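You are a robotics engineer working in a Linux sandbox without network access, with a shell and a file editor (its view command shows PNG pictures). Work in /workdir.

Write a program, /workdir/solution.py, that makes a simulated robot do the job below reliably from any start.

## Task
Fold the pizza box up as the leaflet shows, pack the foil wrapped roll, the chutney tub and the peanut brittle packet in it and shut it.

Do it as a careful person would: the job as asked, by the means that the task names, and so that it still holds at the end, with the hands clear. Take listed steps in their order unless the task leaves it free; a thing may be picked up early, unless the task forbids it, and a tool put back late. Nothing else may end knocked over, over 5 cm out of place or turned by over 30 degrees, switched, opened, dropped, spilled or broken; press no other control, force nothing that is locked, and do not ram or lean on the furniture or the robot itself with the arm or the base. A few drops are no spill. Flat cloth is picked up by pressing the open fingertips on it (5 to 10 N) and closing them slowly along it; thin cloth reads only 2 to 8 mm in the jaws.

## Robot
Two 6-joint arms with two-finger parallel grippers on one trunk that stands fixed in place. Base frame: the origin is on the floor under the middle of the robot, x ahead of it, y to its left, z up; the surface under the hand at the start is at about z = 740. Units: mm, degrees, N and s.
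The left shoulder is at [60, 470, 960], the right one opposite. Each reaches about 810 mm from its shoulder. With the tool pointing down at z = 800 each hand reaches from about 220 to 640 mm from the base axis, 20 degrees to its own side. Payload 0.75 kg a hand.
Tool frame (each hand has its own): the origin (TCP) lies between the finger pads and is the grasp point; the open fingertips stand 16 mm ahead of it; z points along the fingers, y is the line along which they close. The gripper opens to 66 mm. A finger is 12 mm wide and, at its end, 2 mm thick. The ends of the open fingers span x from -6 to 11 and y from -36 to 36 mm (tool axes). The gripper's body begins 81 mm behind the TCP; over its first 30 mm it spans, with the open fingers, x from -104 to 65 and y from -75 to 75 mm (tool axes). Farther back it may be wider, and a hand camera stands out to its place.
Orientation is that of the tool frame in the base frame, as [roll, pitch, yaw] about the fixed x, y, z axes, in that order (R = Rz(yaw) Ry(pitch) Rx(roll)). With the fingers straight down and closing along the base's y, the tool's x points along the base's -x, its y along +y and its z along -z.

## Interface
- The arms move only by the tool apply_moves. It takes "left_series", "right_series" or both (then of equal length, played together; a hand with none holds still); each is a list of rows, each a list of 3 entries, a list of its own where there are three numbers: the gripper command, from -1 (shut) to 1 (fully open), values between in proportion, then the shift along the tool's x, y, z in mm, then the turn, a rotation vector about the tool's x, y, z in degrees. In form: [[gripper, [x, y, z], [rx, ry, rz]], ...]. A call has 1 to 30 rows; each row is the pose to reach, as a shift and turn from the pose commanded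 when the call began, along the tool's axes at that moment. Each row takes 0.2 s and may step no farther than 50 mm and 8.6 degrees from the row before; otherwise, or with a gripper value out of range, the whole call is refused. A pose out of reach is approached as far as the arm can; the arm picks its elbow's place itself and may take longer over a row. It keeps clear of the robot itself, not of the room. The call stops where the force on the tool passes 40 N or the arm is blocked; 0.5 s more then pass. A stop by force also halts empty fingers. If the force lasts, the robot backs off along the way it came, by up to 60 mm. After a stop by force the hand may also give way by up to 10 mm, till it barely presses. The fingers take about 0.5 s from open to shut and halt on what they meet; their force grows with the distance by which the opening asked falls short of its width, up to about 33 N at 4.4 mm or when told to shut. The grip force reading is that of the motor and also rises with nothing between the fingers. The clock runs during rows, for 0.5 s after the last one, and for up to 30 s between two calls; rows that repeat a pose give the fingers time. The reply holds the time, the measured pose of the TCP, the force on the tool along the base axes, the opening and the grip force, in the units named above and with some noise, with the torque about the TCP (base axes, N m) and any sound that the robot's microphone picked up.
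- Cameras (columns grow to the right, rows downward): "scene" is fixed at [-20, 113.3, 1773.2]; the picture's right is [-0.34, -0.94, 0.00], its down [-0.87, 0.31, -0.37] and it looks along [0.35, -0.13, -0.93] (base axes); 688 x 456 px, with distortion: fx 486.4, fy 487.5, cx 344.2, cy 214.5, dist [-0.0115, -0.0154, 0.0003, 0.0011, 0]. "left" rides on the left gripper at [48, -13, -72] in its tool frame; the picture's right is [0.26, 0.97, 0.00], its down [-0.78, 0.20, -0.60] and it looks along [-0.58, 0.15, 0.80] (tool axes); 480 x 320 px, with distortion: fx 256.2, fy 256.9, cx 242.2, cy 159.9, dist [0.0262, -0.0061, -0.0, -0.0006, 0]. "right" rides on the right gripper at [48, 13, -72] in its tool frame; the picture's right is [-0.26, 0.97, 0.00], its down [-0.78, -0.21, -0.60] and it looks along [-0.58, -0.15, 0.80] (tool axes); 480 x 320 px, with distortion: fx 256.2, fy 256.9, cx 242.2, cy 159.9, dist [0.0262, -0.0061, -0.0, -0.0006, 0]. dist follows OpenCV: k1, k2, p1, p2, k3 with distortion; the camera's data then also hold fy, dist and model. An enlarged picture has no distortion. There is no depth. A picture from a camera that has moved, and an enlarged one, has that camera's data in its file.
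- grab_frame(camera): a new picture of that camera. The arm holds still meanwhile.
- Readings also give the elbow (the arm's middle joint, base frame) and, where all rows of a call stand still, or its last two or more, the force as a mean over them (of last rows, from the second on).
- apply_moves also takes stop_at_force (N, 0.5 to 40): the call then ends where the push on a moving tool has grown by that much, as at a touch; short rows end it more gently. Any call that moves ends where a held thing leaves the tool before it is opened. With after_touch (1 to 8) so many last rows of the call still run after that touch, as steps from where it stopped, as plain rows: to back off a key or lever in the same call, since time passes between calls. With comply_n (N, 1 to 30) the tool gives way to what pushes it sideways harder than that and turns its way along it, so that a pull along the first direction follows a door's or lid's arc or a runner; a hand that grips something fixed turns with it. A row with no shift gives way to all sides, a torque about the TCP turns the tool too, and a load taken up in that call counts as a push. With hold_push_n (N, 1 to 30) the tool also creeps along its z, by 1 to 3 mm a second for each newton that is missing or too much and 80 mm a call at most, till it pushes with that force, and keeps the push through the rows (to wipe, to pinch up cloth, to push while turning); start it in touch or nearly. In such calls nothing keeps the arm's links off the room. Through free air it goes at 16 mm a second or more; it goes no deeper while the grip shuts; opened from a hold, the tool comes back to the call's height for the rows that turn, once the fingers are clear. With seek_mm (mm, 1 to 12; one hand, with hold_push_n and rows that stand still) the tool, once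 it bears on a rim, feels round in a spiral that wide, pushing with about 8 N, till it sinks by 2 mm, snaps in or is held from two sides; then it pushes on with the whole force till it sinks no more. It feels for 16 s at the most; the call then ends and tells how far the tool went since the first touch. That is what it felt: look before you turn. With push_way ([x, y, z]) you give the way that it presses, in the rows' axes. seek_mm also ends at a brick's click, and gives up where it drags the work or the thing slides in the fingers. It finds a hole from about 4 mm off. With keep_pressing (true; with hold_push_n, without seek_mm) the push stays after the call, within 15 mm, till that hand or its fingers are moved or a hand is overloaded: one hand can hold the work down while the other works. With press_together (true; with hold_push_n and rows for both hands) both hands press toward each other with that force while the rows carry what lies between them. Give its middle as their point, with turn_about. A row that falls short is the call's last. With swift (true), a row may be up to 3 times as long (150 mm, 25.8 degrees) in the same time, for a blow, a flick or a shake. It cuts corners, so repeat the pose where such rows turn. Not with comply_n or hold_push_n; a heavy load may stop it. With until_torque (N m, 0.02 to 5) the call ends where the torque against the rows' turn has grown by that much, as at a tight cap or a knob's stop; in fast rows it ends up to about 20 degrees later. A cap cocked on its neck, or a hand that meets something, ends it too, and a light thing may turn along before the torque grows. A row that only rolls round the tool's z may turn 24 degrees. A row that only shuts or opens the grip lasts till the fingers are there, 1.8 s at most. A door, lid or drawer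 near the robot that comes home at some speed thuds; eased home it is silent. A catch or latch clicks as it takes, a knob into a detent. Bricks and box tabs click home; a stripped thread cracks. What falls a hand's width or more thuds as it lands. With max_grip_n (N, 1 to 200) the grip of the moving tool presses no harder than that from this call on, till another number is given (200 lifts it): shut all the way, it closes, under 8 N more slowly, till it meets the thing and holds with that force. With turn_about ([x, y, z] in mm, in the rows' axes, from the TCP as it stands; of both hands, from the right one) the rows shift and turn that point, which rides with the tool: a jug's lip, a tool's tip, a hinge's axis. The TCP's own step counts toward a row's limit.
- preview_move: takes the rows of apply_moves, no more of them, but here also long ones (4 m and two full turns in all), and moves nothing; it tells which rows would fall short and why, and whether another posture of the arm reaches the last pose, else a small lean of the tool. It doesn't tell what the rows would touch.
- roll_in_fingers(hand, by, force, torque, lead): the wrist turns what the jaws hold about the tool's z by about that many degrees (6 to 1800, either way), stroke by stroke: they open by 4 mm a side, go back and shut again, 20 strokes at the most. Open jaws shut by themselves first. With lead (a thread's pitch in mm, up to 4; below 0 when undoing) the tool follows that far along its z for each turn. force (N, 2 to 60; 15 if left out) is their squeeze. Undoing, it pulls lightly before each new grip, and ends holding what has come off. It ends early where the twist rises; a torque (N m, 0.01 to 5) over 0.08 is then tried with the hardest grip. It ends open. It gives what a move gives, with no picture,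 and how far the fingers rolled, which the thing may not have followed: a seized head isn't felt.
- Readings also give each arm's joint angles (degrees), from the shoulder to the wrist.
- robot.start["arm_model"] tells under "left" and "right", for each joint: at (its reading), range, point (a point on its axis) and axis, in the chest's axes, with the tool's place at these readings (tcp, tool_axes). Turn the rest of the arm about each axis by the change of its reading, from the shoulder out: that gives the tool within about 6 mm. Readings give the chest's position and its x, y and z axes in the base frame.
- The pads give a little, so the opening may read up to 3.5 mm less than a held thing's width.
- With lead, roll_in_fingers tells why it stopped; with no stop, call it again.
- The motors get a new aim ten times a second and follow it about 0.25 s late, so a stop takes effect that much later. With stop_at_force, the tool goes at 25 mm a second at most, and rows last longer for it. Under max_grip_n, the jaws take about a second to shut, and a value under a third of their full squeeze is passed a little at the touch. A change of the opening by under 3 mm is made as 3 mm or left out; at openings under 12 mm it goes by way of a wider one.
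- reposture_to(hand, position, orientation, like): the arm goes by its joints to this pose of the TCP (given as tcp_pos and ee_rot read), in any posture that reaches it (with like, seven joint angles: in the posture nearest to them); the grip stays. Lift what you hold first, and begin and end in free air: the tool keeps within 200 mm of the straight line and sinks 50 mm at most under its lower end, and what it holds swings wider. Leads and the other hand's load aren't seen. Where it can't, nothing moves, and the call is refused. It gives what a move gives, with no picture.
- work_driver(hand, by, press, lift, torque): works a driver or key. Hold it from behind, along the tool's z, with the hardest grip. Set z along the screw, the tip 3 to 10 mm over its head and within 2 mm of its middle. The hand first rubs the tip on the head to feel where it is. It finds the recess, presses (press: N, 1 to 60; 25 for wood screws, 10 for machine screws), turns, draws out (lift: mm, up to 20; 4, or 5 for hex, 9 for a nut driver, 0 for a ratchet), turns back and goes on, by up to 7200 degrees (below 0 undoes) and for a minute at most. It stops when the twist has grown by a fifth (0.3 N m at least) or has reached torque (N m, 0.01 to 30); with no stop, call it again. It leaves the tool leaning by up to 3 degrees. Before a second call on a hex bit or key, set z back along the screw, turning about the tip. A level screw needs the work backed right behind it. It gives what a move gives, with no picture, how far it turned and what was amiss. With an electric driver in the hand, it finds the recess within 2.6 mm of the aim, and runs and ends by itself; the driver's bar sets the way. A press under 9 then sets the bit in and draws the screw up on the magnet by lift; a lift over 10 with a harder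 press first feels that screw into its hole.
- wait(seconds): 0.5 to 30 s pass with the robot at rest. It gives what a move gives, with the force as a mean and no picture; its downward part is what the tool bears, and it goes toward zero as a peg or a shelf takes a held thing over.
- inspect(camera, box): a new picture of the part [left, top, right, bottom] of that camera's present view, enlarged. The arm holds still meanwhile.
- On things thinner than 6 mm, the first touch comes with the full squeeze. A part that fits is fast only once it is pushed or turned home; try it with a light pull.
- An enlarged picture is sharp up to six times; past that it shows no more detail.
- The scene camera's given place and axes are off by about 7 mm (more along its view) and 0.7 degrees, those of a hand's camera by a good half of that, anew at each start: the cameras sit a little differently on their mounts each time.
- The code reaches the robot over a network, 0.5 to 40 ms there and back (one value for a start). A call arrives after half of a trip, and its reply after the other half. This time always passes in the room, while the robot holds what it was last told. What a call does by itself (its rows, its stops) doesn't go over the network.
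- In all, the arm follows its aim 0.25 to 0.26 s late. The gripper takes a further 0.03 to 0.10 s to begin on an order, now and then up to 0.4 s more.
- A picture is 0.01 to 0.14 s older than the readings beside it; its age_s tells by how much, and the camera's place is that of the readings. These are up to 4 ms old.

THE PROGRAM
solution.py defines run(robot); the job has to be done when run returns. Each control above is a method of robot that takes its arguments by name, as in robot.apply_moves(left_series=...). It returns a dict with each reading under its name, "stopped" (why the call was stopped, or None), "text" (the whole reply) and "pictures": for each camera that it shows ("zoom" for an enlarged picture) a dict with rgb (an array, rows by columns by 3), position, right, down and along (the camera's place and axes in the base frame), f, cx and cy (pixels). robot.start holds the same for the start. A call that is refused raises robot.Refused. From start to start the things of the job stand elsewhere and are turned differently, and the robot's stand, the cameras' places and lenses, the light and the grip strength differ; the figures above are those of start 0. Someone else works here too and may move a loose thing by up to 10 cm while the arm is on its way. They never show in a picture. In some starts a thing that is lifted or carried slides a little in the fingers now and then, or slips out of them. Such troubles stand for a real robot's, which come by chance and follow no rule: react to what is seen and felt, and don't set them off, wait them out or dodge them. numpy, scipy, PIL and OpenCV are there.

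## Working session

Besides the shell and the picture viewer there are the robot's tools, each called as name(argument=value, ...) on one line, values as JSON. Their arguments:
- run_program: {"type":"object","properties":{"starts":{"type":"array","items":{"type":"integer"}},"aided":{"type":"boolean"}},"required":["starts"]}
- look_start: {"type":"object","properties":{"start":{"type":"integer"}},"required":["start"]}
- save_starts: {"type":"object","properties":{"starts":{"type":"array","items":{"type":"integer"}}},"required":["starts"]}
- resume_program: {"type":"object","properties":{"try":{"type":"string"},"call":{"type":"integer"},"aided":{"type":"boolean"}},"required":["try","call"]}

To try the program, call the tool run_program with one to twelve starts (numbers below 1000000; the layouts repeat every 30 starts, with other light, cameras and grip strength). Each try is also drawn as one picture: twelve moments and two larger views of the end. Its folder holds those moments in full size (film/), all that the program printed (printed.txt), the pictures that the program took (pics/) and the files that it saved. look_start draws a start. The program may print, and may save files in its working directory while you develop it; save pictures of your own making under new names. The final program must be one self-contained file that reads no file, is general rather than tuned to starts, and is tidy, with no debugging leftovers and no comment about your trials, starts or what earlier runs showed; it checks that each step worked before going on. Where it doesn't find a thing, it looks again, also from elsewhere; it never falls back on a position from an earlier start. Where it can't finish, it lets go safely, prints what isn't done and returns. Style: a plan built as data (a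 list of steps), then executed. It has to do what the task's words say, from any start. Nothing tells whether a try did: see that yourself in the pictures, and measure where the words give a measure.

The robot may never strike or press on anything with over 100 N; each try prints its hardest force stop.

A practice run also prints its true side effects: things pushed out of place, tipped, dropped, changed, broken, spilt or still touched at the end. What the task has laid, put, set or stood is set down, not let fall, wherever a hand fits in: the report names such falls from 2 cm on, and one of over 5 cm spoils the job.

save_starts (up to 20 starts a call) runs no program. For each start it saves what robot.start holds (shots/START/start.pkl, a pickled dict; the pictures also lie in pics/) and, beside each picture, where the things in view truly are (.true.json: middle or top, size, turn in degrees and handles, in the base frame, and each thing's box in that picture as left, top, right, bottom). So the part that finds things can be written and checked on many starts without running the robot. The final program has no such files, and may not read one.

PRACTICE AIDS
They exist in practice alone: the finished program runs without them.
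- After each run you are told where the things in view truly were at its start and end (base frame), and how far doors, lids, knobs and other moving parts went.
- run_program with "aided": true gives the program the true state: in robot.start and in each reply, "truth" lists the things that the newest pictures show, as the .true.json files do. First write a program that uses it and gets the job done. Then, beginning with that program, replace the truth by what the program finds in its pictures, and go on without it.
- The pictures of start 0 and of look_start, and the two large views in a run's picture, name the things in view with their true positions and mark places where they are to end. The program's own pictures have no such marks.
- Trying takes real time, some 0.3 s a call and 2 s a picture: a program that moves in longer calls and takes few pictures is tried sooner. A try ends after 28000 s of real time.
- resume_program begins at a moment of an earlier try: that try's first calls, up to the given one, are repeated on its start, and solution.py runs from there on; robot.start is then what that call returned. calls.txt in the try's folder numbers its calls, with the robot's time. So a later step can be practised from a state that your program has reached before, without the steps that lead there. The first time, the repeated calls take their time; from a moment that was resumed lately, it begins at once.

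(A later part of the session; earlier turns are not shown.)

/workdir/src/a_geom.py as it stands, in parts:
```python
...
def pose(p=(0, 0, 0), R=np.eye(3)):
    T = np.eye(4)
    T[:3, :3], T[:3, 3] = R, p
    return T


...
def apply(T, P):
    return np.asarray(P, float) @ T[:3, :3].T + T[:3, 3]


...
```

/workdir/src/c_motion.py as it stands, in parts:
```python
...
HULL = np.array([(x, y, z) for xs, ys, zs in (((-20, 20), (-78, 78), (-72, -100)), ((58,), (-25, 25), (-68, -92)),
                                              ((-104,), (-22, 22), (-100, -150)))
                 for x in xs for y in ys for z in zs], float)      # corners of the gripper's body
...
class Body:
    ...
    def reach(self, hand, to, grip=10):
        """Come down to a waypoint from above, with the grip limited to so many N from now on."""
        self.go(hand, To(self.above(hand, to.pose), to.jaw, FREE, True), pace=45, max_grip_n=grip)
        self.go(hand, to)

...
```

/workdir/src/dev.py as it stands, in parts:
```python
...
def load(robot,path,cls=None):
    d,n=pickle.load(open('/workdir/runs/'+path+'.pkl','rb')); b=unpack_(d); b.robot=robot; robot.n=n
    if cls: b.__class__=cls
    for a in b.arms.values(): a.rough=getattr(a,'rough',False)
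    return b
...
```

```bash
cd /workdir && cat src/e_job.py
```

```text
# ---------------------------------------------------------------- the job

TRAY_PLACE, LID_PLACE = -100.0, 45.0      # y of the box while its tray is made, and while its lid is
PARKED = 182.0                            # items beyond this y are out of the way
GENTLE = 5                                # N of grip on the food
SPACES = {ROLL: (0, -40, 0), TUB: (36, 24, 0), PACKET: (-35, 24, 90)}      # x, y and turn in the box
TRAY = {"near side": 89.5, "far side": 89.5, "front": 89.5, "top": 90, "inner": 90,
        "near front ear": 90, "far front ear": 90}
LID_UP = (35, 0), (50, 0), (70, 4), (88, 10)
LID_DOWN = (90, 25, -270), (90, 40, -250), (90, 52, -232), (90, 64, -218)


def footprint(item, where, ends=0.0, sides=0.0):
    length, breadth = item.size[0] / 2 + ends, item.size[1] / 2 + sides
    return apply(where, [(length, breadth, 0), (-length, breadth, 0), (-length, -breadth, 0), (length, -breadth, 0)])


def turned(where, turns):
    return [where @ pose(R=spin(Z, turn)) for turn in turns]


def holds(most_lean):
    """Tool poses, in an item's frame, with the jaws across it; the plainest first."""
    ways = [(lean, tilt) for lean in (0, 15, -15, 30, -30, 40, -40) for tilt in (0, 12, -12) if abs(lean) <= most_lean]
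    for lean, tilt in sorted(ways, key=lambda way: abs(way[0]) + 2 * abs(way[1])):
        R = spin(Y, lean) @ spin(X, tilt) @ DOWN
        yield finger(R, vec(0, 0, 13 + abs(tilt) / 3 + abs(lean) / 20) + 7 * R[:, 2])


class Worker(Folder):
    """The steps. Each makes one attempt, begins and ends with the hands at rest, and tells whether it worked."""

    def __init__(self, robot):
        super().__init__(robot)
        self.line, self.locked, self.held = TRAY_PLACE, False, None

    def angle(self, crease):
        return self.belief.angles[crease]

    def look(self, *guesses, close=None, shift=6):
        """Find the box anew. guesses: what its creases may have come to, the likeliest first.
        close: a hand and the y, in the box, at which its camera is to look too."""
        belief, views = self.belief, []
        belief.loosen(shift, shift / 3)
        if close:
            hand, y = close
            R = belief.box[:3, :3] @ leaning(hand, 10)
            views = [view for view in [self.view_from(hand, apply(belief.box, (0, y, 25)), R, 260)] if view]
            self.rest(hand)
        before = belief.x, belief.P
        for wide in (False, True):
            scene = self.picture("scene") if wide else self.enlarged(belief.outline(), 15 + shift)
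            results = []
            for rank, guess in enumerate(guesses or [{}]):
                belief.x, belief.P = before[0].copy(), before[1].copy()
                for crease, angle in guess.items():
                    belief.expect(crease, *np.r_[angle, 8][:2])
                belief.find_box(scene, range(-45, 46, 3) if wide else range(-shift // 6 * 3, shift // 2 + 1, 3))
                fits = [belief.see_box(view, 10) for view in [scene] + views]
                results.append((np.mean(fits) - 0.01 * rank, fits, belief.x, belief.P))
            _, fits, belief.x, belief.P = max(results, key=lambda result: result[0])
            looked(self, [scene] + views, before, guesses, results)
            if fits[0] > 0.5:
                return
        raise Trouble("the box is not in sight")

    def find_blank(self):
        self.rest(*HANDS)
        self.overview = self.picture("scene")
        self.belief.put(pose((368, TRAY_PLACE, TABLE)))
        if self.belief.find_box(self.overview, range(-180, 180, 3)) < 0.45:
            return False
        self.leaflet = leaflet_points(self.overview, self.belief.eye(self.overview))
        self.look(shift=12)
        return True

    def calibrate(self, views):
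        """Look at the blank with both hands' cameras, which tells the errors of the arms and of all cameras."""
        good = dict.fromkeys(HANDS, 0)
        for hand, y in (("left", 120), ("right", -140)):
            s = SIDE[hand]
            for turn, lean in views:
                R = spin(X, -s * lean) @ spin(Z, -s * turn) @ DOWN
                view = self.view_from(hand, apply(self.belief.box, (0, y, 0)), R)
                if view:
                    self.belief.see_fingers(view, self.read(hand))
                    before = self.belief.x.copy(), self.belief.P.copy()
                    fit = self.belief.see_box(view, 30)
                    calibrated(self, view, before, fit)
                    if fit < 0.6:
                        self.belief.x, self.belief.P = before
                    good[hand] += fit >= 0.6
            self.rest(hand)
        self.look()
        self.leaflet = leaflet_points(self.overview, self.belief.eye(self.overview))
        return min(good.values()) >= 2

    # ------------------------------------------------------------ items

    def survey(self):
        """A fresh picture of the whole table, and the items seen in it."""
        view = self.overview = self.picture("scene")
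        found = {item: spot(item, view, self.belief.eye(view)) for item in ITEMS}
        return {item: where for item, where in found.items() if where is not None}

    def locate(self, item):
        """Where an item is, and where the others are; if need be the hand's camera searches the table."""
        found = self.survey()
        if item not in found:
            for x, y in ((400, 130), (400, 330), (270, 250), (530, 230), (280, 40), (520, 20), (400, -90)):
                view = self.view_from("left", vec(x, y, TABLE), spin(X, -10) @ spin(Z, -30) @ DOWN, 320)
                where = view and spot(item, view, self.belief.eye(view))
                if where is not None:
                    found[item] = where
                    break
            self.rest("left")
        if item not in found:
            raise Trouble(f"the {item.name} is not in sight")
        return found.pop(item), found

    def ways_to_take(self, item, where, others, most_lean):
        """Poses of an item, equal by its symmetry, with a hold on it; those with most room for the fingers first."""
        taken = [np.linspace(a, b, 12) for other, place in others.items()
                 for corners in [footprint(other, place)] for a, b in zip(corners, np.roll(corners, 1, 0))]
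        if self.locked:
            taken.append(apply(self.belief.box, np.linspace((-83, 92, 0), (83, 92, 0), 20)))

        def cramped(option):
            fingers = apply(option, [(0, s * (item.size[1] / 2 + 12), 0) for s in SIDES])
            return -min(25, cKDTree(np.vstack(taken)).query(fingers)[0].min()) if taken else 0

        options = sorted(turned(where, range(0, 360, 30 if item is TUB else 180)), key=cramped)
        return ((option, hold) for hold in holds(most_lean) for option in options
                if self.can("left", option @ hold, pose(70 * Z) @ option @ hold))

    def way_to_carry(self, item, where, others, targets, most_lean):
        """A pose of the item, a hold and one of the targets such that the left hand can carry it there; or None."""
        for option, hold in self.ways_to_take(item, where, others, most_lean):
            for target in targets:
                if gap(option, target)[1] < 110 and self.can("left", *[blend(option, target, t) @ hold for t in (0, 0.5, 1)]):
                    return option, hold, target
        return None

    def look_at(self, item, where, hold):
        """The item's pose as the hand's camera sees it from just above the hold, turned as little as may be."""
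        for distance, turn in ((200, 0), (250, 15), (220, -20)):
            view = self.view_from("left", where[:3, 3] + 15 * Z, spin(Z, turn) @ (where @ hold)[:3, :3], distance)
            seen = view and spot(item, view, self.belief.eye(view), where[2, 3])
            spotted(self, item, view, where, seen)
            if seen is not None:
                options = [pose(seen[:3, 3], where[:3, :3])] if item is TUB else turned(seen, (0, 180))
                return min(options, key=lambda option: gap(option, where)[1])
        raise Trouble(f"the {item.name} is not where it was")

    def carry(self, item, where, hold, target, route):
        """Take an item and set it down at the target. route: the share of the way and the height at each corner."""
        breadth, seen = item.size[1], self.look_at(item, where, hold)
        if gap(seen, where)[0] > 25:
            raise Trouble(f"the {item.name} has been moved")
        self.go("left", To(pose(40 * Z) @ seen @ hold, min(JAW, breadth + 22)), To(seen @ hold @ pose(-25 * Z)),
                max_grip_n=GENTLE)
        self.settle("left")
        self.go("left", To(seen @ hold), pace=8)
        self.settle("left", 2)
        self.go("left", To(jaw=0), To(), To())
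        tips(self, 'left', 'took')
        if not breadth - 9 < self.width("left") < breadth + 4:
            raise Trouble(f"the fingers missed the {item.name}")
        self.held = item, seen @ hold
        path = [To(pose(height * Z) @ blend(seen, target, share) @ hold) for share, height in route]
        self.go("left", *path, To(pose(12 * Z) @ target @ hold), pace=16, carrying=True)
        self.settle("left", 2)
        self.set_down(target @ hold)

    def set_down(self, goal):
        self.go("left", To(pose(-1 * Z) @ goal), To(), pace=4, carrying=True)
        tips(self, 'left', 'down')
        self.go("left", To(jaw=self.held[0].size[1] + 9), To(), To(), To())
        self.held = None
        self.go("left", To(self.goal("left") @ pose(-25 * Z)), pace=10)
        self.go("left", self.raised("left", 0, 0, 50))

    def parking_places(self, item, where):
        """Free places beside the working place, the nearest first."""
        step, view = 4.0, self.overview
        free = is_table(*view.from_above(self.belief.eye(view), TABLE, step)).astype(np.uint8)
        cv2.fillConvexPoly(free, cells(footprint(item, where, 16, 16), step).round().astype(np.int32), 1)
        found = []
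        for room in (30, 18):
            for turn in range(0, 90 if item is TUB else 180, 45):
                lying = pose(R=spin(Z, turn))
                corners = footprint(item, lying, room if item is TUB else 10, room)[:, 1::-1] / step + 25
                stencil = cv2.fillConvexPoly(np.zeros((51, 51), np.uint8), corners.round().astype(np.int32), 1)
                points = places(cv2.erode(free, stencil, borderValue=0), step)
                points = points[(points[:, 1] + footprint(item, lying)[:, 1].min() > PARKED + 6) & (points[:, 0] > 270)
                                & (np.linalg.norm(points - self.chains["left"].points[1][:2], axis=1) < 550)]
                if len(points):
                    costs = np.linalg.norm(points - where[:2, 3], axis=1) + 10 * (30 - room)
                    found.append((costs.min(), *points[costs.argmin()], turn))
        return [place for _, x, y, turn in sorted(found)
                for place in turned(pose((x, y, TABLE)), range(turn, turn + 360, 90 if item is TUB else 180))]

    def park(self, item, where, others):
        way = self.way_to_carry(item, where, others, self.parking_places(item, where), 40)
        if way is None:
            raise Trouble(f"there is no way to put the {item.name} aside")
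        self.carry(item, *way, route=((0, 32), (1, 32)))
        self.rest("left")

    def clear_away(self, item):
        """See to it that an item lies outside the working place."""
        for last in (False, True):
            where, others = self.locate(item)
            corners = footprint(item, where)
            if corners[:, 1].min() > PARKED - 6 * last or corners[:, 0].min() > 545:
                return True
            if not last:
                self.park(item, where, others)
        return False

    def is_packed(self, item, where):
        inside = apply(inv(self.belief.box), footprint(item, where, *[-8 * (item is TUB)] * 2))
        return np.all(inside[:, :2] > (-72, -78)) and np.all(inside[:, :2] < (72, 70))

    def pack(self, item):
        self.place_box("lid")
        where, others = self.locate(item)
        if not self.is_packed(item, where):
            x, y, turn = SPACES[item]
            way = self.way_to_carry(item, where, others, turned(self.belief.box @ pose((x, y, CARD)), (turn, turn + 180)), 15)
            if way is None:
                self.park(item, where, others)
                return False
            far = np.linalg.norm(where[:2, 3] - way[2][:2, 3])
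            low = np.clip((where[1, 3] - self.belief.box[1, 3] - 170) / far, 0, 0.6)
            self.carry(item, *way, route=((0, 32), (low, 32), (low, 66), (1, 66)))
            self.rest("left")
            self.look()
        return self.is_packed(item, self.locate(item)[0])

    # ------------------------------------------------------------ the box

    def place_box(self, work=""):
        """Bring the box to where the hands have room for the work: between the robot's plate and the leaflet."""
        for _ in range(5):
            B, wanted, (least, most) = self.belief.box, 369.0, (363.0, 385.0)
            if work.startswith("far"):
                y = self.line + FOLDS[work].station
                least, most = 320.0, min(most, self.leaflet_foot(y - 110, y + 30) - 160)
                wanted = min(wanted, most - 8)
            turn = np.degrees(self.belief.x[Belief.BOX][5])
            if least <= B[0, 3] <= most and -10 < B[1, 3] - self.line < 20 and abs(turn) < 7:
                return True
            target = pose((wanted, self.line, TABLE))
            if self.locked:
                self.slide_by_front("left", target)
            else:
                self.drag("right", blend(B, target, min(1, 45 / max(1, abs(turn)))))
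            self.rest(*HANDS)
            self.look(shift=30)
        raise Trouble("the box does not slide into place")

    def move_on(self):
        """Slide the box to where the left hand reaches its lid."""
        self.line = LID_PLACE
        return all(self.clear_away(item) for item in ITEMS) and self.place_box()

    def start_edge(self, name):
        edge = EDGES[name]
        for _ in range(5):
            if self.angle(name) >= edge.enough:
                break
            self.place_box(name)
            before = self.angle(name)
            self.lift_edge(name)
            self.look({name: (before + 8, 10)}, close=(edge.hand, self.crease_y(name)))
        return self.angle(name) >= edge.enough

    def crease_y(self, name):
        return PANELS[name][1][1] * 1.08 or EDGES[name].station

    def fold_up(self, name):
        if not self.start_edge(name):
            return False
        fold, before = FOLDS[name], self.angle(name)
        self.place_box(name)
        self.pin("left", *fold.pin)
        self.look(shift=3)
        self.press_over("right", name)
        self.rest("right")
        self.unpin("left")
        self.rest("left")
        self.look({name: fold.rest}, {name: before}, {name: 45}, close=("right", self.crease_y(name)))
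        return self.angle(name) > fold.rest - 9

    def fold_ears(self, end):
        hand, (spot, lean) = ("left", ((0, -28), 20)) if end == "front" else ("right", ((0, 45), 45))
        ears = {s: f"{SIDES[s]} {end} ear" for s in SIDES}
        self.place_box()
        self.pin(OTHER[hand], spot, lean)
        self.look(shift=3)
        for s, ear in ears.items():
            if self.angle(ear) < 70:
                self.fold_ear(hand, s)
        self.rest(hand)
        self.unpin(OTHER[hand])
        self.rest(OTHER[hand])
        sides = {name + " side": (self.angle(name + " side"), 3) for name in SIDES.values()}
        self.look(*[{ears[1]: (far, 2), ears[-1]: (near, 2), **sides} for far in (85, 5) for near in (85, 5)],
                  close=(hand, SIDE[hand] * 105))
        return min(self.angle(ear) for ear in ears.values()) > 70

    def bend_front(self):
        """Give the creases of the front wall and its inner wall a lasting bend."""
        self.place_box()
        if self.angle("front") < 5:
            self.pin("right", (0, -28), 20)
            self.look(shift=3)
            before = self.angle("inner")
            self.loosen_front("left")
            self.rest("left")
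            self.unpin("right")
            self.rest("right")
            self.look(dict(front=20, inner=max(before, 20)), dict(front=(1, 2), inner=before), dict(front=35, inner=before))
        if self.angle("front") >= 5 and self.angle("inner") < 70:
            before = self.angle("inner")
            self.pin("right", (0, 102), 45, 0)
            self.curl_inner("left")
            self.rest("left")
            self.unpin("right")
            self.rest("right")
            self.look(*[dict(front=8, top=(2, 2), inner=inner) for inner in (83, 55, before)], close=("left", 150))
        return self.angle("front") >= 5 and self.angle("inner") >= 70

    def front_up(self):
        self.place_box()
        self.pin("right", (0, -28), 20)
        self.look(shift=3)
        before = self.angle("front")
        self.raise_front("left")
        self.look(dict(front=49), dict(front=before), close=("left", 120), shift=3)
        self.unpin("right")
        self.rest("right")
        return self.angle("front") > 38

    def lock_front(self):
        self.look(shift=3)
        self.hold_sides("right")
        self.roll_front("left")
        self.unpin("right")
        self.press_rim("right")
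        self.rest("right")
        self.go("left", To(jaw=30), To(push=FREE), To(), self.raised("left", 0, 0, 70))
        self.look({name: (angle, 0.5) for name, angle in TRAY.items()}, dict(front=55, top=40, inner=90),
                  close=("left", 100))
        self.locked = self.angle("front") > 85
        return self.locked

    def back_up(self):
        self.place_box("lid")
        self.pin("left", (0, 10), 20)
        if self.angle("back") < 12:
            self.look(shift=3)
            self.lift_lid("right")
            self.rest("right")
            self.look(dict(back=18, lid=(-1, 2)), dict(back=(0, 1), lid=(0, 1)), shift=3)
        if self.angle("back") >= 12:
            before = self.angle("back")
            self.push_lid("right", LID_UP)
            self.dwell()
            self.go("right", *[self.on_lid("right", back, 2) for back in (70, 50, 38)], pace=14)
            self.go("right", self.on_lid("right", 38, 2, -350), self.raised("right", 0, -90, 90))
            self.rest("right")
            self.look(dict(back=48, lid=(0, 4)), dict(back=before), shift=3)
        self.unpin("left")
        self.rest("left")
        self.look(shift=3)
        return self.angle("back") > 35

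    def shut(self):
        self.place_box("lid")
        self.hold_rim("left")
        self.look(shift=3)
        self.push_lid("right", LID_UP + LID_DOWN)
        self.go("left", To(push=FREE), self.raised("left", 0, 0, 5), pace=8)
        self.go("left", self.raised("left", 0, 70, 10), self.raised("left", 0, 180, 140))
        self.look(dict(back=(90, 1), lid=(62, 4)), shift=4)
        flap = self.angle("flap")
        self.tuck_flap()
        self.rest(*HANDS)
        self.dwell(5)
        self.look(dict(back=(88, 2), lid=(92, 3), flap=(88, 1)), dict(back=53, lid=57, flap=flap),
                  dict(back=85, lid=75, flap=(90, 3)), close=("left", 40))
        return self.angle("back") > 83 and self.angle("back") + self.angle("lid") > 176

    def withdraw(self):
        """After trouble: put back what is held, let go of the card and clear the hands."""
        if self.held and self.width("left") > self.held[0].size[1] - 10:
            above = pose(66 * Z) @ self.held[1]
            self.go("left", self.raised("left", 0, 0, above[2, 3] - self.goal("left")[2, 3]), To(above),
                    To(pose(10 * Z) @ self.held[1]), pace=16)
            self.set_down(self.held[1])
        self.held = None
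        for hand in HANDS[::-1]:
            if self.goal(hand)[2, 3] < TABLE + 150:
                back = self.drawn_in(hand, self.goal(hand) @ pose(-70 * Z))
                self.go(hand, To(jaw=min(JAW, self.width(hand) + 12), push=FREE), To(), To(back), pace=14)
            self.rest(hand)


Step = namedtuple("Step", "what do arguments tries")
PLAN = [
    Step("find the blank", Worker.find_blank, (), 3),
    Step("check the arms against the cameras", Worker.calibrate, ([(60, 0), (90, 25), (0, 10)],), 3),
    *[Step(f"put the {item.name} out of the way", Worker.clear_away, (item,), 5) for item in ITEMS],
    Step("slide the blank into place", Worker.place_box, (), 2),
    Step("check the arms at the working place", Worker.calibrate, ([(90, 35), (140, 10), (0, 25)],), 3),
    Step("loosen the inner wall", Worker.start_edge, ("inner",), 3),
    Step("fold the near side up", Worker.fold_up, ("near side",), 4),
    Step("fold the far side up", Worker.fold_up, ("far side",), 4),
    Step("turn the back ears in", Worker.fold_ears, ("back",), 3),
    Step("turn the front ears in", Worker.fold_ears, ("front",), 3),
    Step("bend the creases of the front wall", Worker.bend_front, (), 4),
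    Step("fold the front wall up", Worker.front_up, (), 3),
    Step("fold the inner wall down into its slots", Worker.lock_front, (), 4),
    Step("slide the box on", Worker.move_on, (), 5),
    Step("fold the near wing in", Worker.fold_up, ("near wing",), 4),
    Step("fold the far wing in", Worker.fold_up, ("far wing",), 4),
    Step("fold the flap in", Worker.fold_up, ("flap",), 4),
    Step("fold the back wall up", Worker.back_up, (), 3),
    *[Step(f"pack the {item.name}", Worker.pack, (item,), 6) for item in ITEMS],
    Step("shut the lid", Worker.shut, (), 4),
]


def attempt(worker, step):
    """Make a step's attempts; gives None if one worked, else what went wrong last."""
    for _ in range(step.tries):
        begin(worker, step)
        try:
            if step.do(worker, *step.arguments):
                return None
            trouble = "it did not come out right"
        except Trouble as error:
            trouble = str(error)
            troubled(worker, error)
            try:
                worker.withdraw()
                worker.look(shift=30)
            except Trouble as error:
                trouble += f"; then {error}"
                troubled(worker, error)
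    return trouble


def run(robot):
    worker = Worker(robot)
    for i, step in enumerate(PLAN):
        trouble = attempt(worker, step)
        if trouble:
            print(f"Could not {step.what}: {trouble}.")
            print("Not done:", "; ".join(left.what for left in PLAN[i:]))
            return
    print("The box is folded, packed and shut.")
```

```bash
cd /workdir && cat src/dev.py; cat ed.py lib.py; cat exp.py
```

```text
# ---- dev helpers
import pickle, os
np.set_printoptions(precision=1,suppress=True,linewidth=200)
TN={'right side':'near side','left side':'far side','front wall':'front','wall top':'top','inner wall':'inner','back wall':'back','lid':'lid','right front ear':'near front ear','left front ear':'far front ear','right back ear':'near back ear','left back ear':'far back ear','left lid wing':'far wing','right lid wing':'near wing','lid flap':'flap'}
def short(n): return ''.join(w[0] for w in n.split()) if ' ' in n else n
def truth(r):
    t=r.get('truth'); t=t['things'] if isinstance(t,dict) else t
    return {o['name']:o for o in t or []}
LASTA={}; DEV={}
def tru(r):
    T=truth(r); s=''
    if 'pizza box' in T: b=T['pizza box']; s=f"{I(b['centre'])} {(b['yaw'])%360-180:.0f} t{b['tilt']} "
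    if s==LASTA.get('box'): s=''
    else: LASTA['box']=s
    for k,v in TN.items():
        if 'pizza box '+k in T and abs(T['pizza box '+k]['now']-LASTA.get(v,0))>1.5: LASTA[v]=T['pizza box '+k]['now']; s+=f"{short(v)}={LASTA[v]:.0f} "
    return s
def LOG(*a):
    with open('log.txt','a') as f: print(*a,file=f)
class Rec:
    def __init__(s,robot): s.robot=robot; s.start=robot.start; s.Refused=robot.Refused; s.calls=[]; s.n=0; s.time=0; s.seen={}
    def __getattr__(s,name):
        def f(**kw):
            r=getattr(s.robot,name)(**kw); s.n+=1; s.time=r.get('time_s') or s.time
            if r.get('truth'): s.seen=truth(r)
            s.calls.append((name,kw,{k:v for k,v in r.items() if k!='pictures'}))
            if r.get('stopped'): LOG('STOP',s.n,r['stopped'][:110])
            extra=[l for l in r['text'].split('\n') if not l.startswith(('left_','right_','chest','time_s','taken','left joints','right joints')) and 'times; it has' not in l and not l.startswith('stop')]
            if extra: LOG('TEXT',s.n,extra)
            return r
        return f
def est(b):
    x=b.belief.x[Belief.BOX]; return f"est {x[:3]} {np.degrees(x[5]):.1f} "+' '.join(f"{short(k)}={v:.0f}~{b.belief.doubt(k):.0f}" for k,v in b.belief.angles.items() if abs(v)>1)
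def overlay(belief,view,k=1):
    im=cv2.resize(view.rgb[...,::-1],None,fx=k,fy=k,interpolation=cv2.INTER_CUBIC); M=inv(belief.eye(view))@belief.box
    for (n,v),T in zip(PANELS.items(),panel_poses(belief.angles).values()):
        for poly in [v[3]]+(SLOTS if n=='floor' else []):
            poly=np.array(poly); P=np.vstack([np.linspace(a,b,12) for a,b in zip(poly,np.roll(poly,-1,0))])
            Q=apply(M@T,np.c_[P,np.full(len(P),CARD)]); ok=(Q[:,2]>10)&(np.linalg.norm(Q[:,:2],axis=1)<1.5*Q[:,2]); uv=(view.pixels(Q)+.5)*k-.5
            for i in range(0,len(P)-1):
                if ok[i] and ok[i+1]: cv2.line(im,tuple((uv[i]*16).astype(int).tolist()),tuple((uv[i+1]*16).astype(int).tolist()),(0,255,0),1,cv2.LINE_AA,4)
    return im
def pack_(o):
    if type(o).__name__ in KL: return ('@',type(o).__name__,pack_({k:v for k,v in o.__dict__.items() if k not in('robot','smooth','tones','tint','outline')}))
    if isinstance(o,dict): return {k:pack_(v) for k,v in o.items() if k!='pictures'}
    return o
def unpack_(o):
    if isinstance(o,tuple) and len(o)==3 and isinstance(o[0],str) and o[0]=='@': c=globals()[o[1]]; x=c.__new__(c); x.__dict__.update(unpack_(o[2])); return review(x) if o[1]=='View' else x
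    if isinstance(o,dict): return {k:unpack_(v) for k,v in o.items()}
    return o
KL=('Body','Folder','Worker','Packer','Arm','Chain','Belief','View')
def save(b,name):
    pickle.dump((pack_(b),b.robot.n),open(name+'.pkl','wb')); LOG('saved',name,'at call',b.robot.n)
def load(robot,path,cls=None):
    d,n=pickle.load(open('/workdir/runs/'+path+'.pkl','rb')); b=unpack_(d); b.robot=robot; robot.n=n
    if cls: b.__class__=cls
    for a in b.arms.values(): a.rough=getattr(a,'rough',False)
    return b
def review(v):
    pic=dict(rgb=v.rgb,f=v.f,fy=v.K[1,1],cx=v.K[0,2],cy=v.K[1,2],dist=v.dist,right=v.given[:3,0],down=v.given[:3,1],along=v.given[:3,2],position=v.given[:3,3])
    w=View(v.camera,pic); w.q,w.width=v.q,v.width; return w
class Enough(Exception): pass
def run(robot):
    r=Rec(robot); import time; t=time.time()
    try: main(r)
    except Enough: LOG('enough')
    except Exception:
        import traceback; LOG('\n'.join(l for l in traceback.format_exc().split('\n') if l.startswith('  File') or not l.startswith(' ')))
    LOG('END sim',r.time,'real %.0f cpu %.0f'%(time.time()-t,time.process_time()))
    pickle.dump(r.calls,open('calls.pkl','wb'))
def job(robot,first=0,last=99,state=None):
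    w=load(robot,state,Worker) if state else Worker(robot)
    for i,step in enumerate(PLAN):
        if first<=i<=last:
            t=attempt(w,step)
            if t: LOG('FAILED',step.what,t); print('FAILED',step.what); return w
    LOG('DONE call',robot.n); pickle.dump((pack_(w),robot.n),open(f's{last+1}.pkl','wb')); return w
def begin(b,step):
    i=PLAN.index(step); n=DEV.setdefault('try',{}); n[i]=n.get(i,0)+1
    LOG(f'== {i}.{n[i]} {step.what} (call {b.robot.n}, {b.robot.time:.0f}s)'); pickle.dump((pack_(b),b.robot.n),open(f's{i}'+(f'_{n[i]}' if n[i]>1 else '')+'.pkl','wb'))
    if n[i]>DEV.get('most',9): raise Enough
def troubled(b,e): LOG('TROUBLE',b.robot.n,str(e)[:150])
def verr(b):
    T=b.robot.seen; bel=b.belief; x=bel.x[bel.BOX]; s=f'{I(x[:2])},{np.degrees(x[5]):.0f}'
    if 'pizza box' in T: o=T['pizza box']; s+=f" e{I(x[:2]-o['centre'][:2])},{np.degrees(x[5])-(o['yaw']%360-180):.0f}"
    for k,v in TN.items():
        t=T.get('pizza box '+k,{}).get('now'); a=bel.angles[v]; old=DEV.get('a'+v,(0,0))
        if abs(a-old[0])>2 or t is not None and abs(t-old[1])>2: DEV['a'+v]=(a,old[1] if t is None else t); s+=f" {short(v)}={a:.0f}"+('' if t is None else f'/{t:.0f}')
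    return s
def dump(b,name,**k):
    if DEV.get('dump',1): pickle.dump(pack_(dict(k,chains=b.chains,truth=b.robot.seen,after=(b.belief.x,b.belief.P))),open(f'{name}{b.robot.n}.pkl','wb'))
def looked(b,views,before,guesses,results):
    LOG(b.robot.n,'look',' '.join('/'.join('%.0f'%(100*f) for f in r[1]) for r in results),verr(b)); dump(b,'look',views=dict(enumerate(views)),before=before,guesses=guesses)
def calibrated(b,view,before,fit):
    bel=b.belief; h=view.camera; rel=lambda: apply(inv(bel.box)@b.tool(h),TIP); p=rel(); x=bel.x; bel.x=before[0]; d=p-rel(); bel.x=x
    LOG(b.robot.n,'cal',h[0],'%.2f'%fit,I(p),'d',d); dump(b,'cal',views={0:view},before=before)
def spotted(b,item,view,where,seen):
    if view is None: return LOG('no view')
    o=b.robot.seen.get(item.name); yaw=lambda P: np.degrees(np.arctan2(P[1,0],P[0,0]))
    LOG(b.robot.n,'spot',item.name[0],I(where[:2,3]),None if seen is None else f'd{I((seen-where)[:2,3])},{(yaw(seen)-yaw(where)+90)%180-90:.0f}',o and f"true {I(o['centre'])}"); dump(b,'spot',views={0:view},where=where)
def I(v): return ','.join(str(int(round(x))) for x in v)
def tips(b,h,tag=''):
    if not DEV.get('tips',1): return
    B=inv(b.belief.box); T=B@b.tool(h); w=b.width(h)
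    LOG(b.robot.n,tag,h[0],I(apply(T,TIP+w/2*Y)),I(apply(T,TIP-w/2*Y)),'e',I(apply(T,TIP)-apply(B@b.goal(h),TIP)),'w',w,b.reply[h+'_grip_force'],'|',tru(b.reply))
def _boxpts(x0,x1,y0,y1,z0,z1,st=9):
    g=[np.linspace(a,b,max(2,int(abs(b-a)/st)+1)) for a,b in((x0,x1),(y0,y1),(z0,z1))]
    P=np.array(np.meshgrid(*g)).reshape(3,-1).T
    return P[(np.isin(P[:,0],(x0,x1)))|(np.isin(P[:,1],(y0,y1)))|(np.isin(P[:,2],(z0,z1)))]
_HB=np.vstack([_boxpts(-20,20,-78,78,-100,-72),_boxpts(20,60,-25,25,-92,-66),_boxpts(-104,-40,-22,22,-150,-100),_boxpts(-35,35,-35,35,-200,-100)])
def hand_pts(T,w):
    F=[]
    for z in np.arange(16,-73,-8):
        hx=np.interp(z,(-45,16),(27,5)); t=np.interp(z,(-45,16),(21,2.5))
        F+=[(x+2.5*(z>0),s*(w/2+y),z) for s in(1,-1) for x in(-hx,0,hx) for y in(0,t)]
    return apply(T,np.vstack([F,_HB]))
def arm_pts(b,h,q,w):
    T,pts,_=b.chains[h].forward(q); C=b.belief.correction(h,q)
    return hand_pts(C@T,w),np.linspace(pts[2],pts[4],14)
def clearance(b,st):
    (a,fa),(c,fc)=[arm_pts(b,h,*st[h]) for h in HANDS]; ta=cKDTree(a)
    return min(ta.query(c)[0].min(),ta.query(fc)[0].min()-30,cKDTree(c).query(fa)[0].min()-30)
def watch(b,plans):
    if not DEV.get('watch',1): return
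    n=max(map(len,plans.values())); worst=(99,0)
    for i in sorted(set(range(0,n,2))|{n-1}):
        st={h:(a.wanted,a.jaw) for h,a in b.arms.items()}
        st.update({h:p[min(i,len(p)-1)][:2] for h,p in plans.items()})
        if np.linalg.norm(b.chains['left'].forward(st['left'][0])[0][:3,3]-b.chains['right'].forward(st['right'][0])[0][:3,3])<330: worst=min(worst,(clearance(b,st),i))
    if worst[0]<DEV.get('clear',9): LOG('   CLEAR',b.robot.n+1,'%.0f at %d/%d'%(*worst,n))
def sub(f, a, b, n=1):
    p='/workdir/src/'+f if not f.startswith('/') else f
    s=open(p).read()
    assert s.count(a)>=1, ('missing', f, a[:60])
    assert n==0 or s.count(a)==n, ('count', s.count(a), f, a[:60])
    open(p,'w').write(s.replace(a,b))
A,B,C,D,E='a_geom.py','b_vision.py','c_motion.py','d_fold.py','e_job.py'
import glob
exec(''.join(open(f).read() for f in sorted(glob.glob('/workdir/src/[a-e]_*.py'))+['/workdir/src/dev.py']))
import json
def things(path):
    t=json.load(open(path)); t=t['things'] if isinstance(t,dict) else t
    return {o['name']:o for o in t}

def main(robot):
    DEV['most']=1; DEV['tips']=1
    job(robot,12,14,state='077_start5/s12_2')
```

View /workdir/start0/pics/000_scene.png

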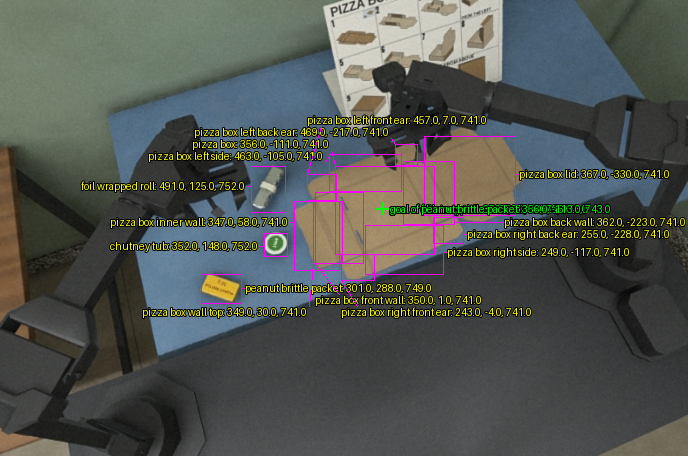

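```bash
cd /workdir && cat runs/078*/log.txt | cut -c1-190; ls shots | wc -l; ls runs | tail -12
```

```text
== 12.1 bend the creases of the front wall (call 361, 0s)
== 13.1 fold the front wall up (call 361, 0s)
364 pin r 27,-30,3 -33,-30,3 e -3,-2,-3 w 59.8 0.2 | 370,-106,741 -1 t0 ns=83 fs=82 front=8 inner=84 nfe=81 ffe=83 nbe=83 fbe=84 
365 look 98 372,-105,-0 e2,1,1 ns=84/83 fs=83/82 front=8/8 top=5/1 inner=82/84 nfe=85/81 ffe=87/83 nbe=85/83 fbe=85/84
371 under l 31,139,2 31,93,47 e 6,7,-1 w 64.1 0.0 | 
373 up l 29,90,41 30,45,87 e 5,4,0 w 64.4 1.1 | 371,-106,741 -1 t0 ns=81 front=84 nfe=88 ffe=88 
380 look 98/87 98/88 372,-105,-0 e1,0,1 ns=83/81 front=47/46
== 14.1 fold the inner wall down into its slots (call 383, 882s)
384 look 97 372,-105,-0 e1,0,1
389 hold r 23,-59,43 -23,-59,42 e 0,1,-3 w 46.4 0.0 | 371,-105,742 -1 t0 ns=90 fs=90 front=44 ffe=86 
393 up l 27,90,38 28,56,71 e 3,2,-2 w 47.9 0.0 | 371,-105,742 -1 t1 front=83 ffe=89 nbe=81 fbe=82 
394 (3, 85, 36, 0) l 27,91,37 28,51,63 e 3,3,1 w 47.9 0.6 | 371,-105,742 -1 t0 front=81 top=2 inner=94 
395 (5, 102, 33, 1) l 28,88,33 28,53,50 e 3,1,0 w 39.2 0.1 | 371,-105,741 -1 t0 front=85 inner=108 
396 (8, 120, 29, 3) l 28,89,31 28,58,40 e 3,1,2 w 32.0 1.7 | top=5 inner=125 
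397 (12, 138, 24, 5) l 25,86,27 25,64,32 e 0,-1,4 w 22.0 2.0 | front=90 top=7 inner=141 nfe=90 
398 (25, 140, 20, 6) l 24,85,27 24,67,31 e -1,-4,7 w 18.4 14.2 | top=13 nbe=79 fbe=80 
400 shut l 24,85,26 24,77,26 e -1,-3,8 w 7.9 22.7 | 370,-105,741 0 t0 fs=92 top=58 inner=122 
409 touch r -56,82,56 -56,82,56 e -1,1,0 w 0.0 0.0 | 370,-105,742 -1 t1 top=59 
411 18 r -56,83,56 -56,83,56 e -1,2,2 w 0.0 0.0 | 372,-103,742 0 t1 ns=88 fs=88 inner=116 
412 23 r -56,82,55 -56,82,55 e -1,1,1 w 0.0 0.0 | 372,-102,742 1 t0 top=69 inner=110 
413 28 r -56,83,55 -56,83,55 e -1,2,1 w 0.0 0.0 | 
414 33 r -56,82,55 -56,82,55 e -1,1,1 w 0.0 0.2 | 
415 38 r -56,83,55 -56,83,55 e -1,2,1 w 0.0 0.1 | 
416 pressed r -56,83,55 -56,83,55 e -1,2,1 w 0.0 0.1 | 
423 touch r -54,78,55 -54,78,55 e 1,0,-1 w 0.0 0.0 | 372,-103,742 0 t0 top=63 inner=117 
425 18 r -56,74,45 -56,74,45 e -1,-4,-9 w 0.0 0.1 | 371,-101,742 0 t0 top=58 inner=120 
426 23 r -58,69,35 -58,69,35 e -3,-9,-19 w 0.0 0.1 | 
427 28 r -59,66,31 -59,66,31 e -4,-12,-23 w 0.0 0.1 | 372,-101,742 0 t1 
428 33 r -58,64,30 -58,64,30 e -3,-14,-24 w 0.0 0.2 | 371,-101,742 0 t1 
429 38 r -57,62,28 -57,62,28 e -2,-16,-26 w 0.0 0.1 | 
430 pressed r -57,62,28 -57,62,28 e -2,-16,-26 w 0.0 0.1 | 
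435 touch r -54,85,56 -54,85,56 e 1,1,0 w 0.0 0.0 | 371,-101,742 -1 t0 top=60 
437 18 r -54,85,55 -54,85,55 e 1,1,1 w 0.0 0.2 | 371,-100,742 -1 t0 top=64 inner=115 
438 23 r -54,85,54 -54,85,54 e 1,1,0 w 0.0 0.1 | top=74 inner=106 
TEXT 439 ['heard: click, click']
439 28 r -54,84,53 -54,84,53 e 1,0,-1 w 0.0 0.0 | top=81 inner=100 
440 33 r -55,84,53 -55,84,53 e 0,0,-1 w 0.0 0.1 | 
441 38 r -55,84,52 -55,84,52 e 0,0,-2 w 0.0 0.0 | 371,-100,741 -1 t0 top=88 inner=93 
442 pressed r -55,84,52 -55,84,52 e 0,0,-2 w 0.0 0.1 | top=92 inner=89 
TROUBLE 445 the left hand cannot reach [400. -22. 844.]
448 look 77 373,-99,-1 e2,1,-0 nbe=85/79
== 14.2 fold the inner wall down into its slots (call 448, 1010s)
enough
END sim 1009.7 real 96 cpu 3
30
070_start21
071_start21
072_start21
073_start21
074_start11
074_start15
074_start18
074_start5
075_start5
076_start5
077_start5
078_start5
```

```bash
cd /workdir && cat > final.sh <<'EOF'
# builds the stripped, final solution.py
cd /workdir; cat src/[a-e]_*.py | grep -vE "^\s*(tips|watch|looked|calibrated|spotted|begin|troubled|note)\(" > solution.py; python3 -m py_compile solution.py; python3 -m pyflakes solution.py 2>/dev/null; wc -l solution.py
EOF
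sh final.sh; cat runs/074_start18/log.txt | cut -c1-230 | head -40
```

```text
1708 solution.py
== 0.1 find the blank (call 2, 2s)
5 look 100 260,-237,-11 e11,1,-1
== 1.1 check the arms against the cameras (call 5, 5s)
8 cal l 0.93 -21,148,89 d [ 7.5 -3.3 -3.5]
11 cal l 0.98 -18,217,89 d [1.7 0.2 0.6]
14 cal l 0.97 -43,131,94 d [ 0.2  0.2 -0.1]
TEXT 17 ["right hand out of reach, approached as far as the arm can: row 2 (row 2: the arm would meet the robot's body; short by 4.0 mm and 0.0 degrees)"]
TROUBLE 17 right hand out of reach, approached as far as the arm can: row 2 (row 2: the arm would meet the robot's body
20 look 100 256,-241,-10 e7,-3,-0
== 1.2 check the arms against the cameras (call 20, 37s)
24 cal l 0.99 -36,159,115 d [-0.2 -0.2 -0.1]
27 cal l 0.99 -19,217,88 d [0.3 0.2 0.1]
30 cal l 0.96 -42,131,91 d [ 0.1 -0.   0.2]
35 cal r 1.00 -7,-179,96 d [ 6.6 -3.1 -0.9]
38 cal r 0.99 18,-234,93 d [1.5 1.7 1. ]
TEXT 39 ["right hand out of reach, approached as far as the arm can: row 3 (row 3: the arm would meet the robot's body; short by 5.0 mm and 4.0 degrees)"]
TROUBLE 39 right hand out of reach, approached as far as the arm can: row 3 (row 3: the arm would meet the robot's body
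42 look 100 251,-241,-11 e2,-3,-1
== 1.3 check the arms against the cameras (call 42, 78s)
46 cal l 0.99 -34,160,121 d [-0.2 -0.2 -0.1]
49 cal l 0.99 -18,217,86 d [0.2 0.3 0. ]
52 cal l 0.97 -41,130,91 d [-0.1  0.1 -0. ]
TEXT 56 ["right hand out of reach, approached as far as the arm can: row 2 (row 2: the arm would meet the robot's body; short by 4.0 mm and 0.0 degrees)"]
TROUBLE 56 right hand out of reach, approached as far as the arm can: row 2 (row 2: the arm would meet the robot's body
59 look 100 251,-241,-11 e2,-3,-1
FAILED check the arms against the cameras right hand out of reach, approached as far as the arm can: row 2 (row 2: the arm would meet the robot's body
END sim 110.0 real 49 cpu 4
```

```bash
cd /workdir && cat > tmp/body.py <<'EOF'
import sys; sys.path.insert(0,'/workdir')
from lib import *
import glob
# all replies mentioning the robot's body
for f in sorted(glob.glob('runs/*/calls.pkl')):
    calls=pickle.load(open(f,'rb'))
    for i,(n,kw,r) in enumerate(calls):
        m=re.search(r"(\w+) hand out of reach.*",r['text'])
        if m:
            h=m[1].lower(); R=Rotation.from_euler('xyz',r[h+'_ee_rot'],degrees=True).as_matrix(); T=pose(r[h+'_tcp_pos'],R)
            H=apply(T,HULL); k=np.argmin(H[:,0])
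            print(f[5:-10],i,m[0][:150]); print('    ',r[h+'_tcp_pos'],r[h+'_ee_rot'],'hull minx',H[k],'wrist',apply(T,(0,0,-200)))
EOF
python3 tmp/body.py
```

```text
031_start28 48 right hand out of reach, approached as far as the arm can: row 2 (row 2: the arm would meet the robot's body; short by 6.0 mm and 0.0 degrees)
     [250.4, -335.4, 764.3] [-178.5, -0.3, -88.6] hull minx [ 169.3 -316.9  862.1] wrist [ 245.1 -334.5  964.2]
031_start28 61 right hand out of reach, approached as far as the arm can: row 2 (row 2: the arm would meet the robot's body; short by 4.0 mm and 0.0 degrees)
     [250.9, -336.5, 764.6] [-178.4, -0.4, -89.5] hull minx [ 170.  -316.5  862.2] wrist [ 245.3 -335.2  964.5]
034_start28 25 right hand out of reach, approached as far as the arm can: row 3 (row 3: the arm would meet the robot's body; short by 5.0 mm and 0.0 degrees)
     [245.2, -105.6, 762.5] [-178.4, 0.2, -86.7] hull minx [163.4 -90.6 860.4] wrist [ 239.7 -106.6  962.4]
034_start28 26 right hand out of reach, approached as far as the arm can: row 4 (row 4: the arm would meet the robot's body; short by 4.0 mm and 0.0 degrees)
     [249.7, -105.8, 762.2] [-178.5, 0.0, -86.7] hull minx [168.1 -90.5 860.1] wrist [ 244.5 -106.1  962.1]
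034_start28 37 right hand out of reach, approached as far as the arm can: row 2 (row 2: the arm would meet the robot's body; short by 3.0 mm and 0.0 degrees)
     [247.6, -104.4, 761.8] [-178.8, -0.6, -87.8] hull minx [166.8 -86.5 859.9] wrist [ 243.3 -102.5  961.7]
057_start28 0 right hand out of reach, approached as far as the arm can: row 2 (row 2: the arm would meet the other arm; short by 13.0 mm and 2.0 degrees)
     [327.2, -67.9, 908.0] [-158.2, 8.2, -91.9] hull minx [216.7 -93.2 968.4] wrist [ 252.1  -91.9 1091.8]
057_start28 2 left hand out of reach, approached as far as the arm can: row 1 (row 1: the arm would meet the other arm; short by 15.0 mm and 1.0 degrees)
     [386.2, -21.3, 854.4] [-177.5, -1.0, 179.9] hull minx [329.4 -43.2 924.4] wrist [ 389.7  -12.6 1054.2]
057_start28 3 left hand out of reach, approached as far as the arm can: row 1 (row 1: the arm would meet the other arm; short by 12.0 mm and 1.0 degrees)
     [386.1, -21.3, 854.6] [-177.4, -1.0, 179.9] hull minx [329.3 -43.1 924.7] wrist [ 389.6  -12.2 1054.4]
057_start28 4 left hand out of reach, approached as far as the arm can: row 1 (row 1: the arm would meet the other arm; short by 3.0 mm and 0.0 degrees)
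     [386.0, -21.3, 854.7] [-177.4, -1.0, 179.9] hull minx [329.2 -43.1 924.8] wrist [ 389.5  -12.2 1054.5]
057_start28 14 right hand out of reach, approached as far as the arm can: row 14 (row 14: the arm would meet the robot's body; short by 8.0 mm and 4.0 degrees)
     [286.8, -60.9, 816.1] [-155.8, -15.2, -36.6] hull minx [130.7 -46.6 912.2] wrist [199.5 -98.2 992.1]
068_start21 59 right hand out of reach, approached as far as the arm can: row 5 (row 5: the arm would meet the robot's body; short by 13.0 mm and 0.0 degrees)
     [241.8, -394.4, 786.8] [-179.7, -1.8, 54.9] hull minx [ 162.  -471.1  933.6] wrist [ 239.  -400.1  986.7]
074_start18 16 right hand out of reach, approached as far as the arm can: row 2 (row 2: the arm would meet the robot's body; short by 4.0 mm and 0.0 degrees)
     [211.0, -411.6, 854.9] [-180.0, -0.1, -119.6] hull minx [ 133.4 -390.4  926.9] wrist [ 211.2 -411.3 1054.9]
074_start18 38 right hand out of reach, approached as far as the arm can: row 3 (row 3: the arm would meet the robot's body; short by 5.0 mm and 4.0 degrees)
     [224.9, -471.9, 849.9] [178.6, 24.3, -92.5] hull minx [ 146.6 -517.2  909. ] wrist [ 226.2 -554.3 1032.1]
074_start18 55 right hand out of reach, approached as far as the arm can: row 2 (row 2: the arm would meet the robot's body; short by 4.0 mm and 0.0 degrees)
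     [205.3, -407.2, 855.1] [-179.8, 0.9, -117.7] hull minx [ 125.9 -389.9  954.5] wrist [ 203.2 -409.7 1055.1]
```

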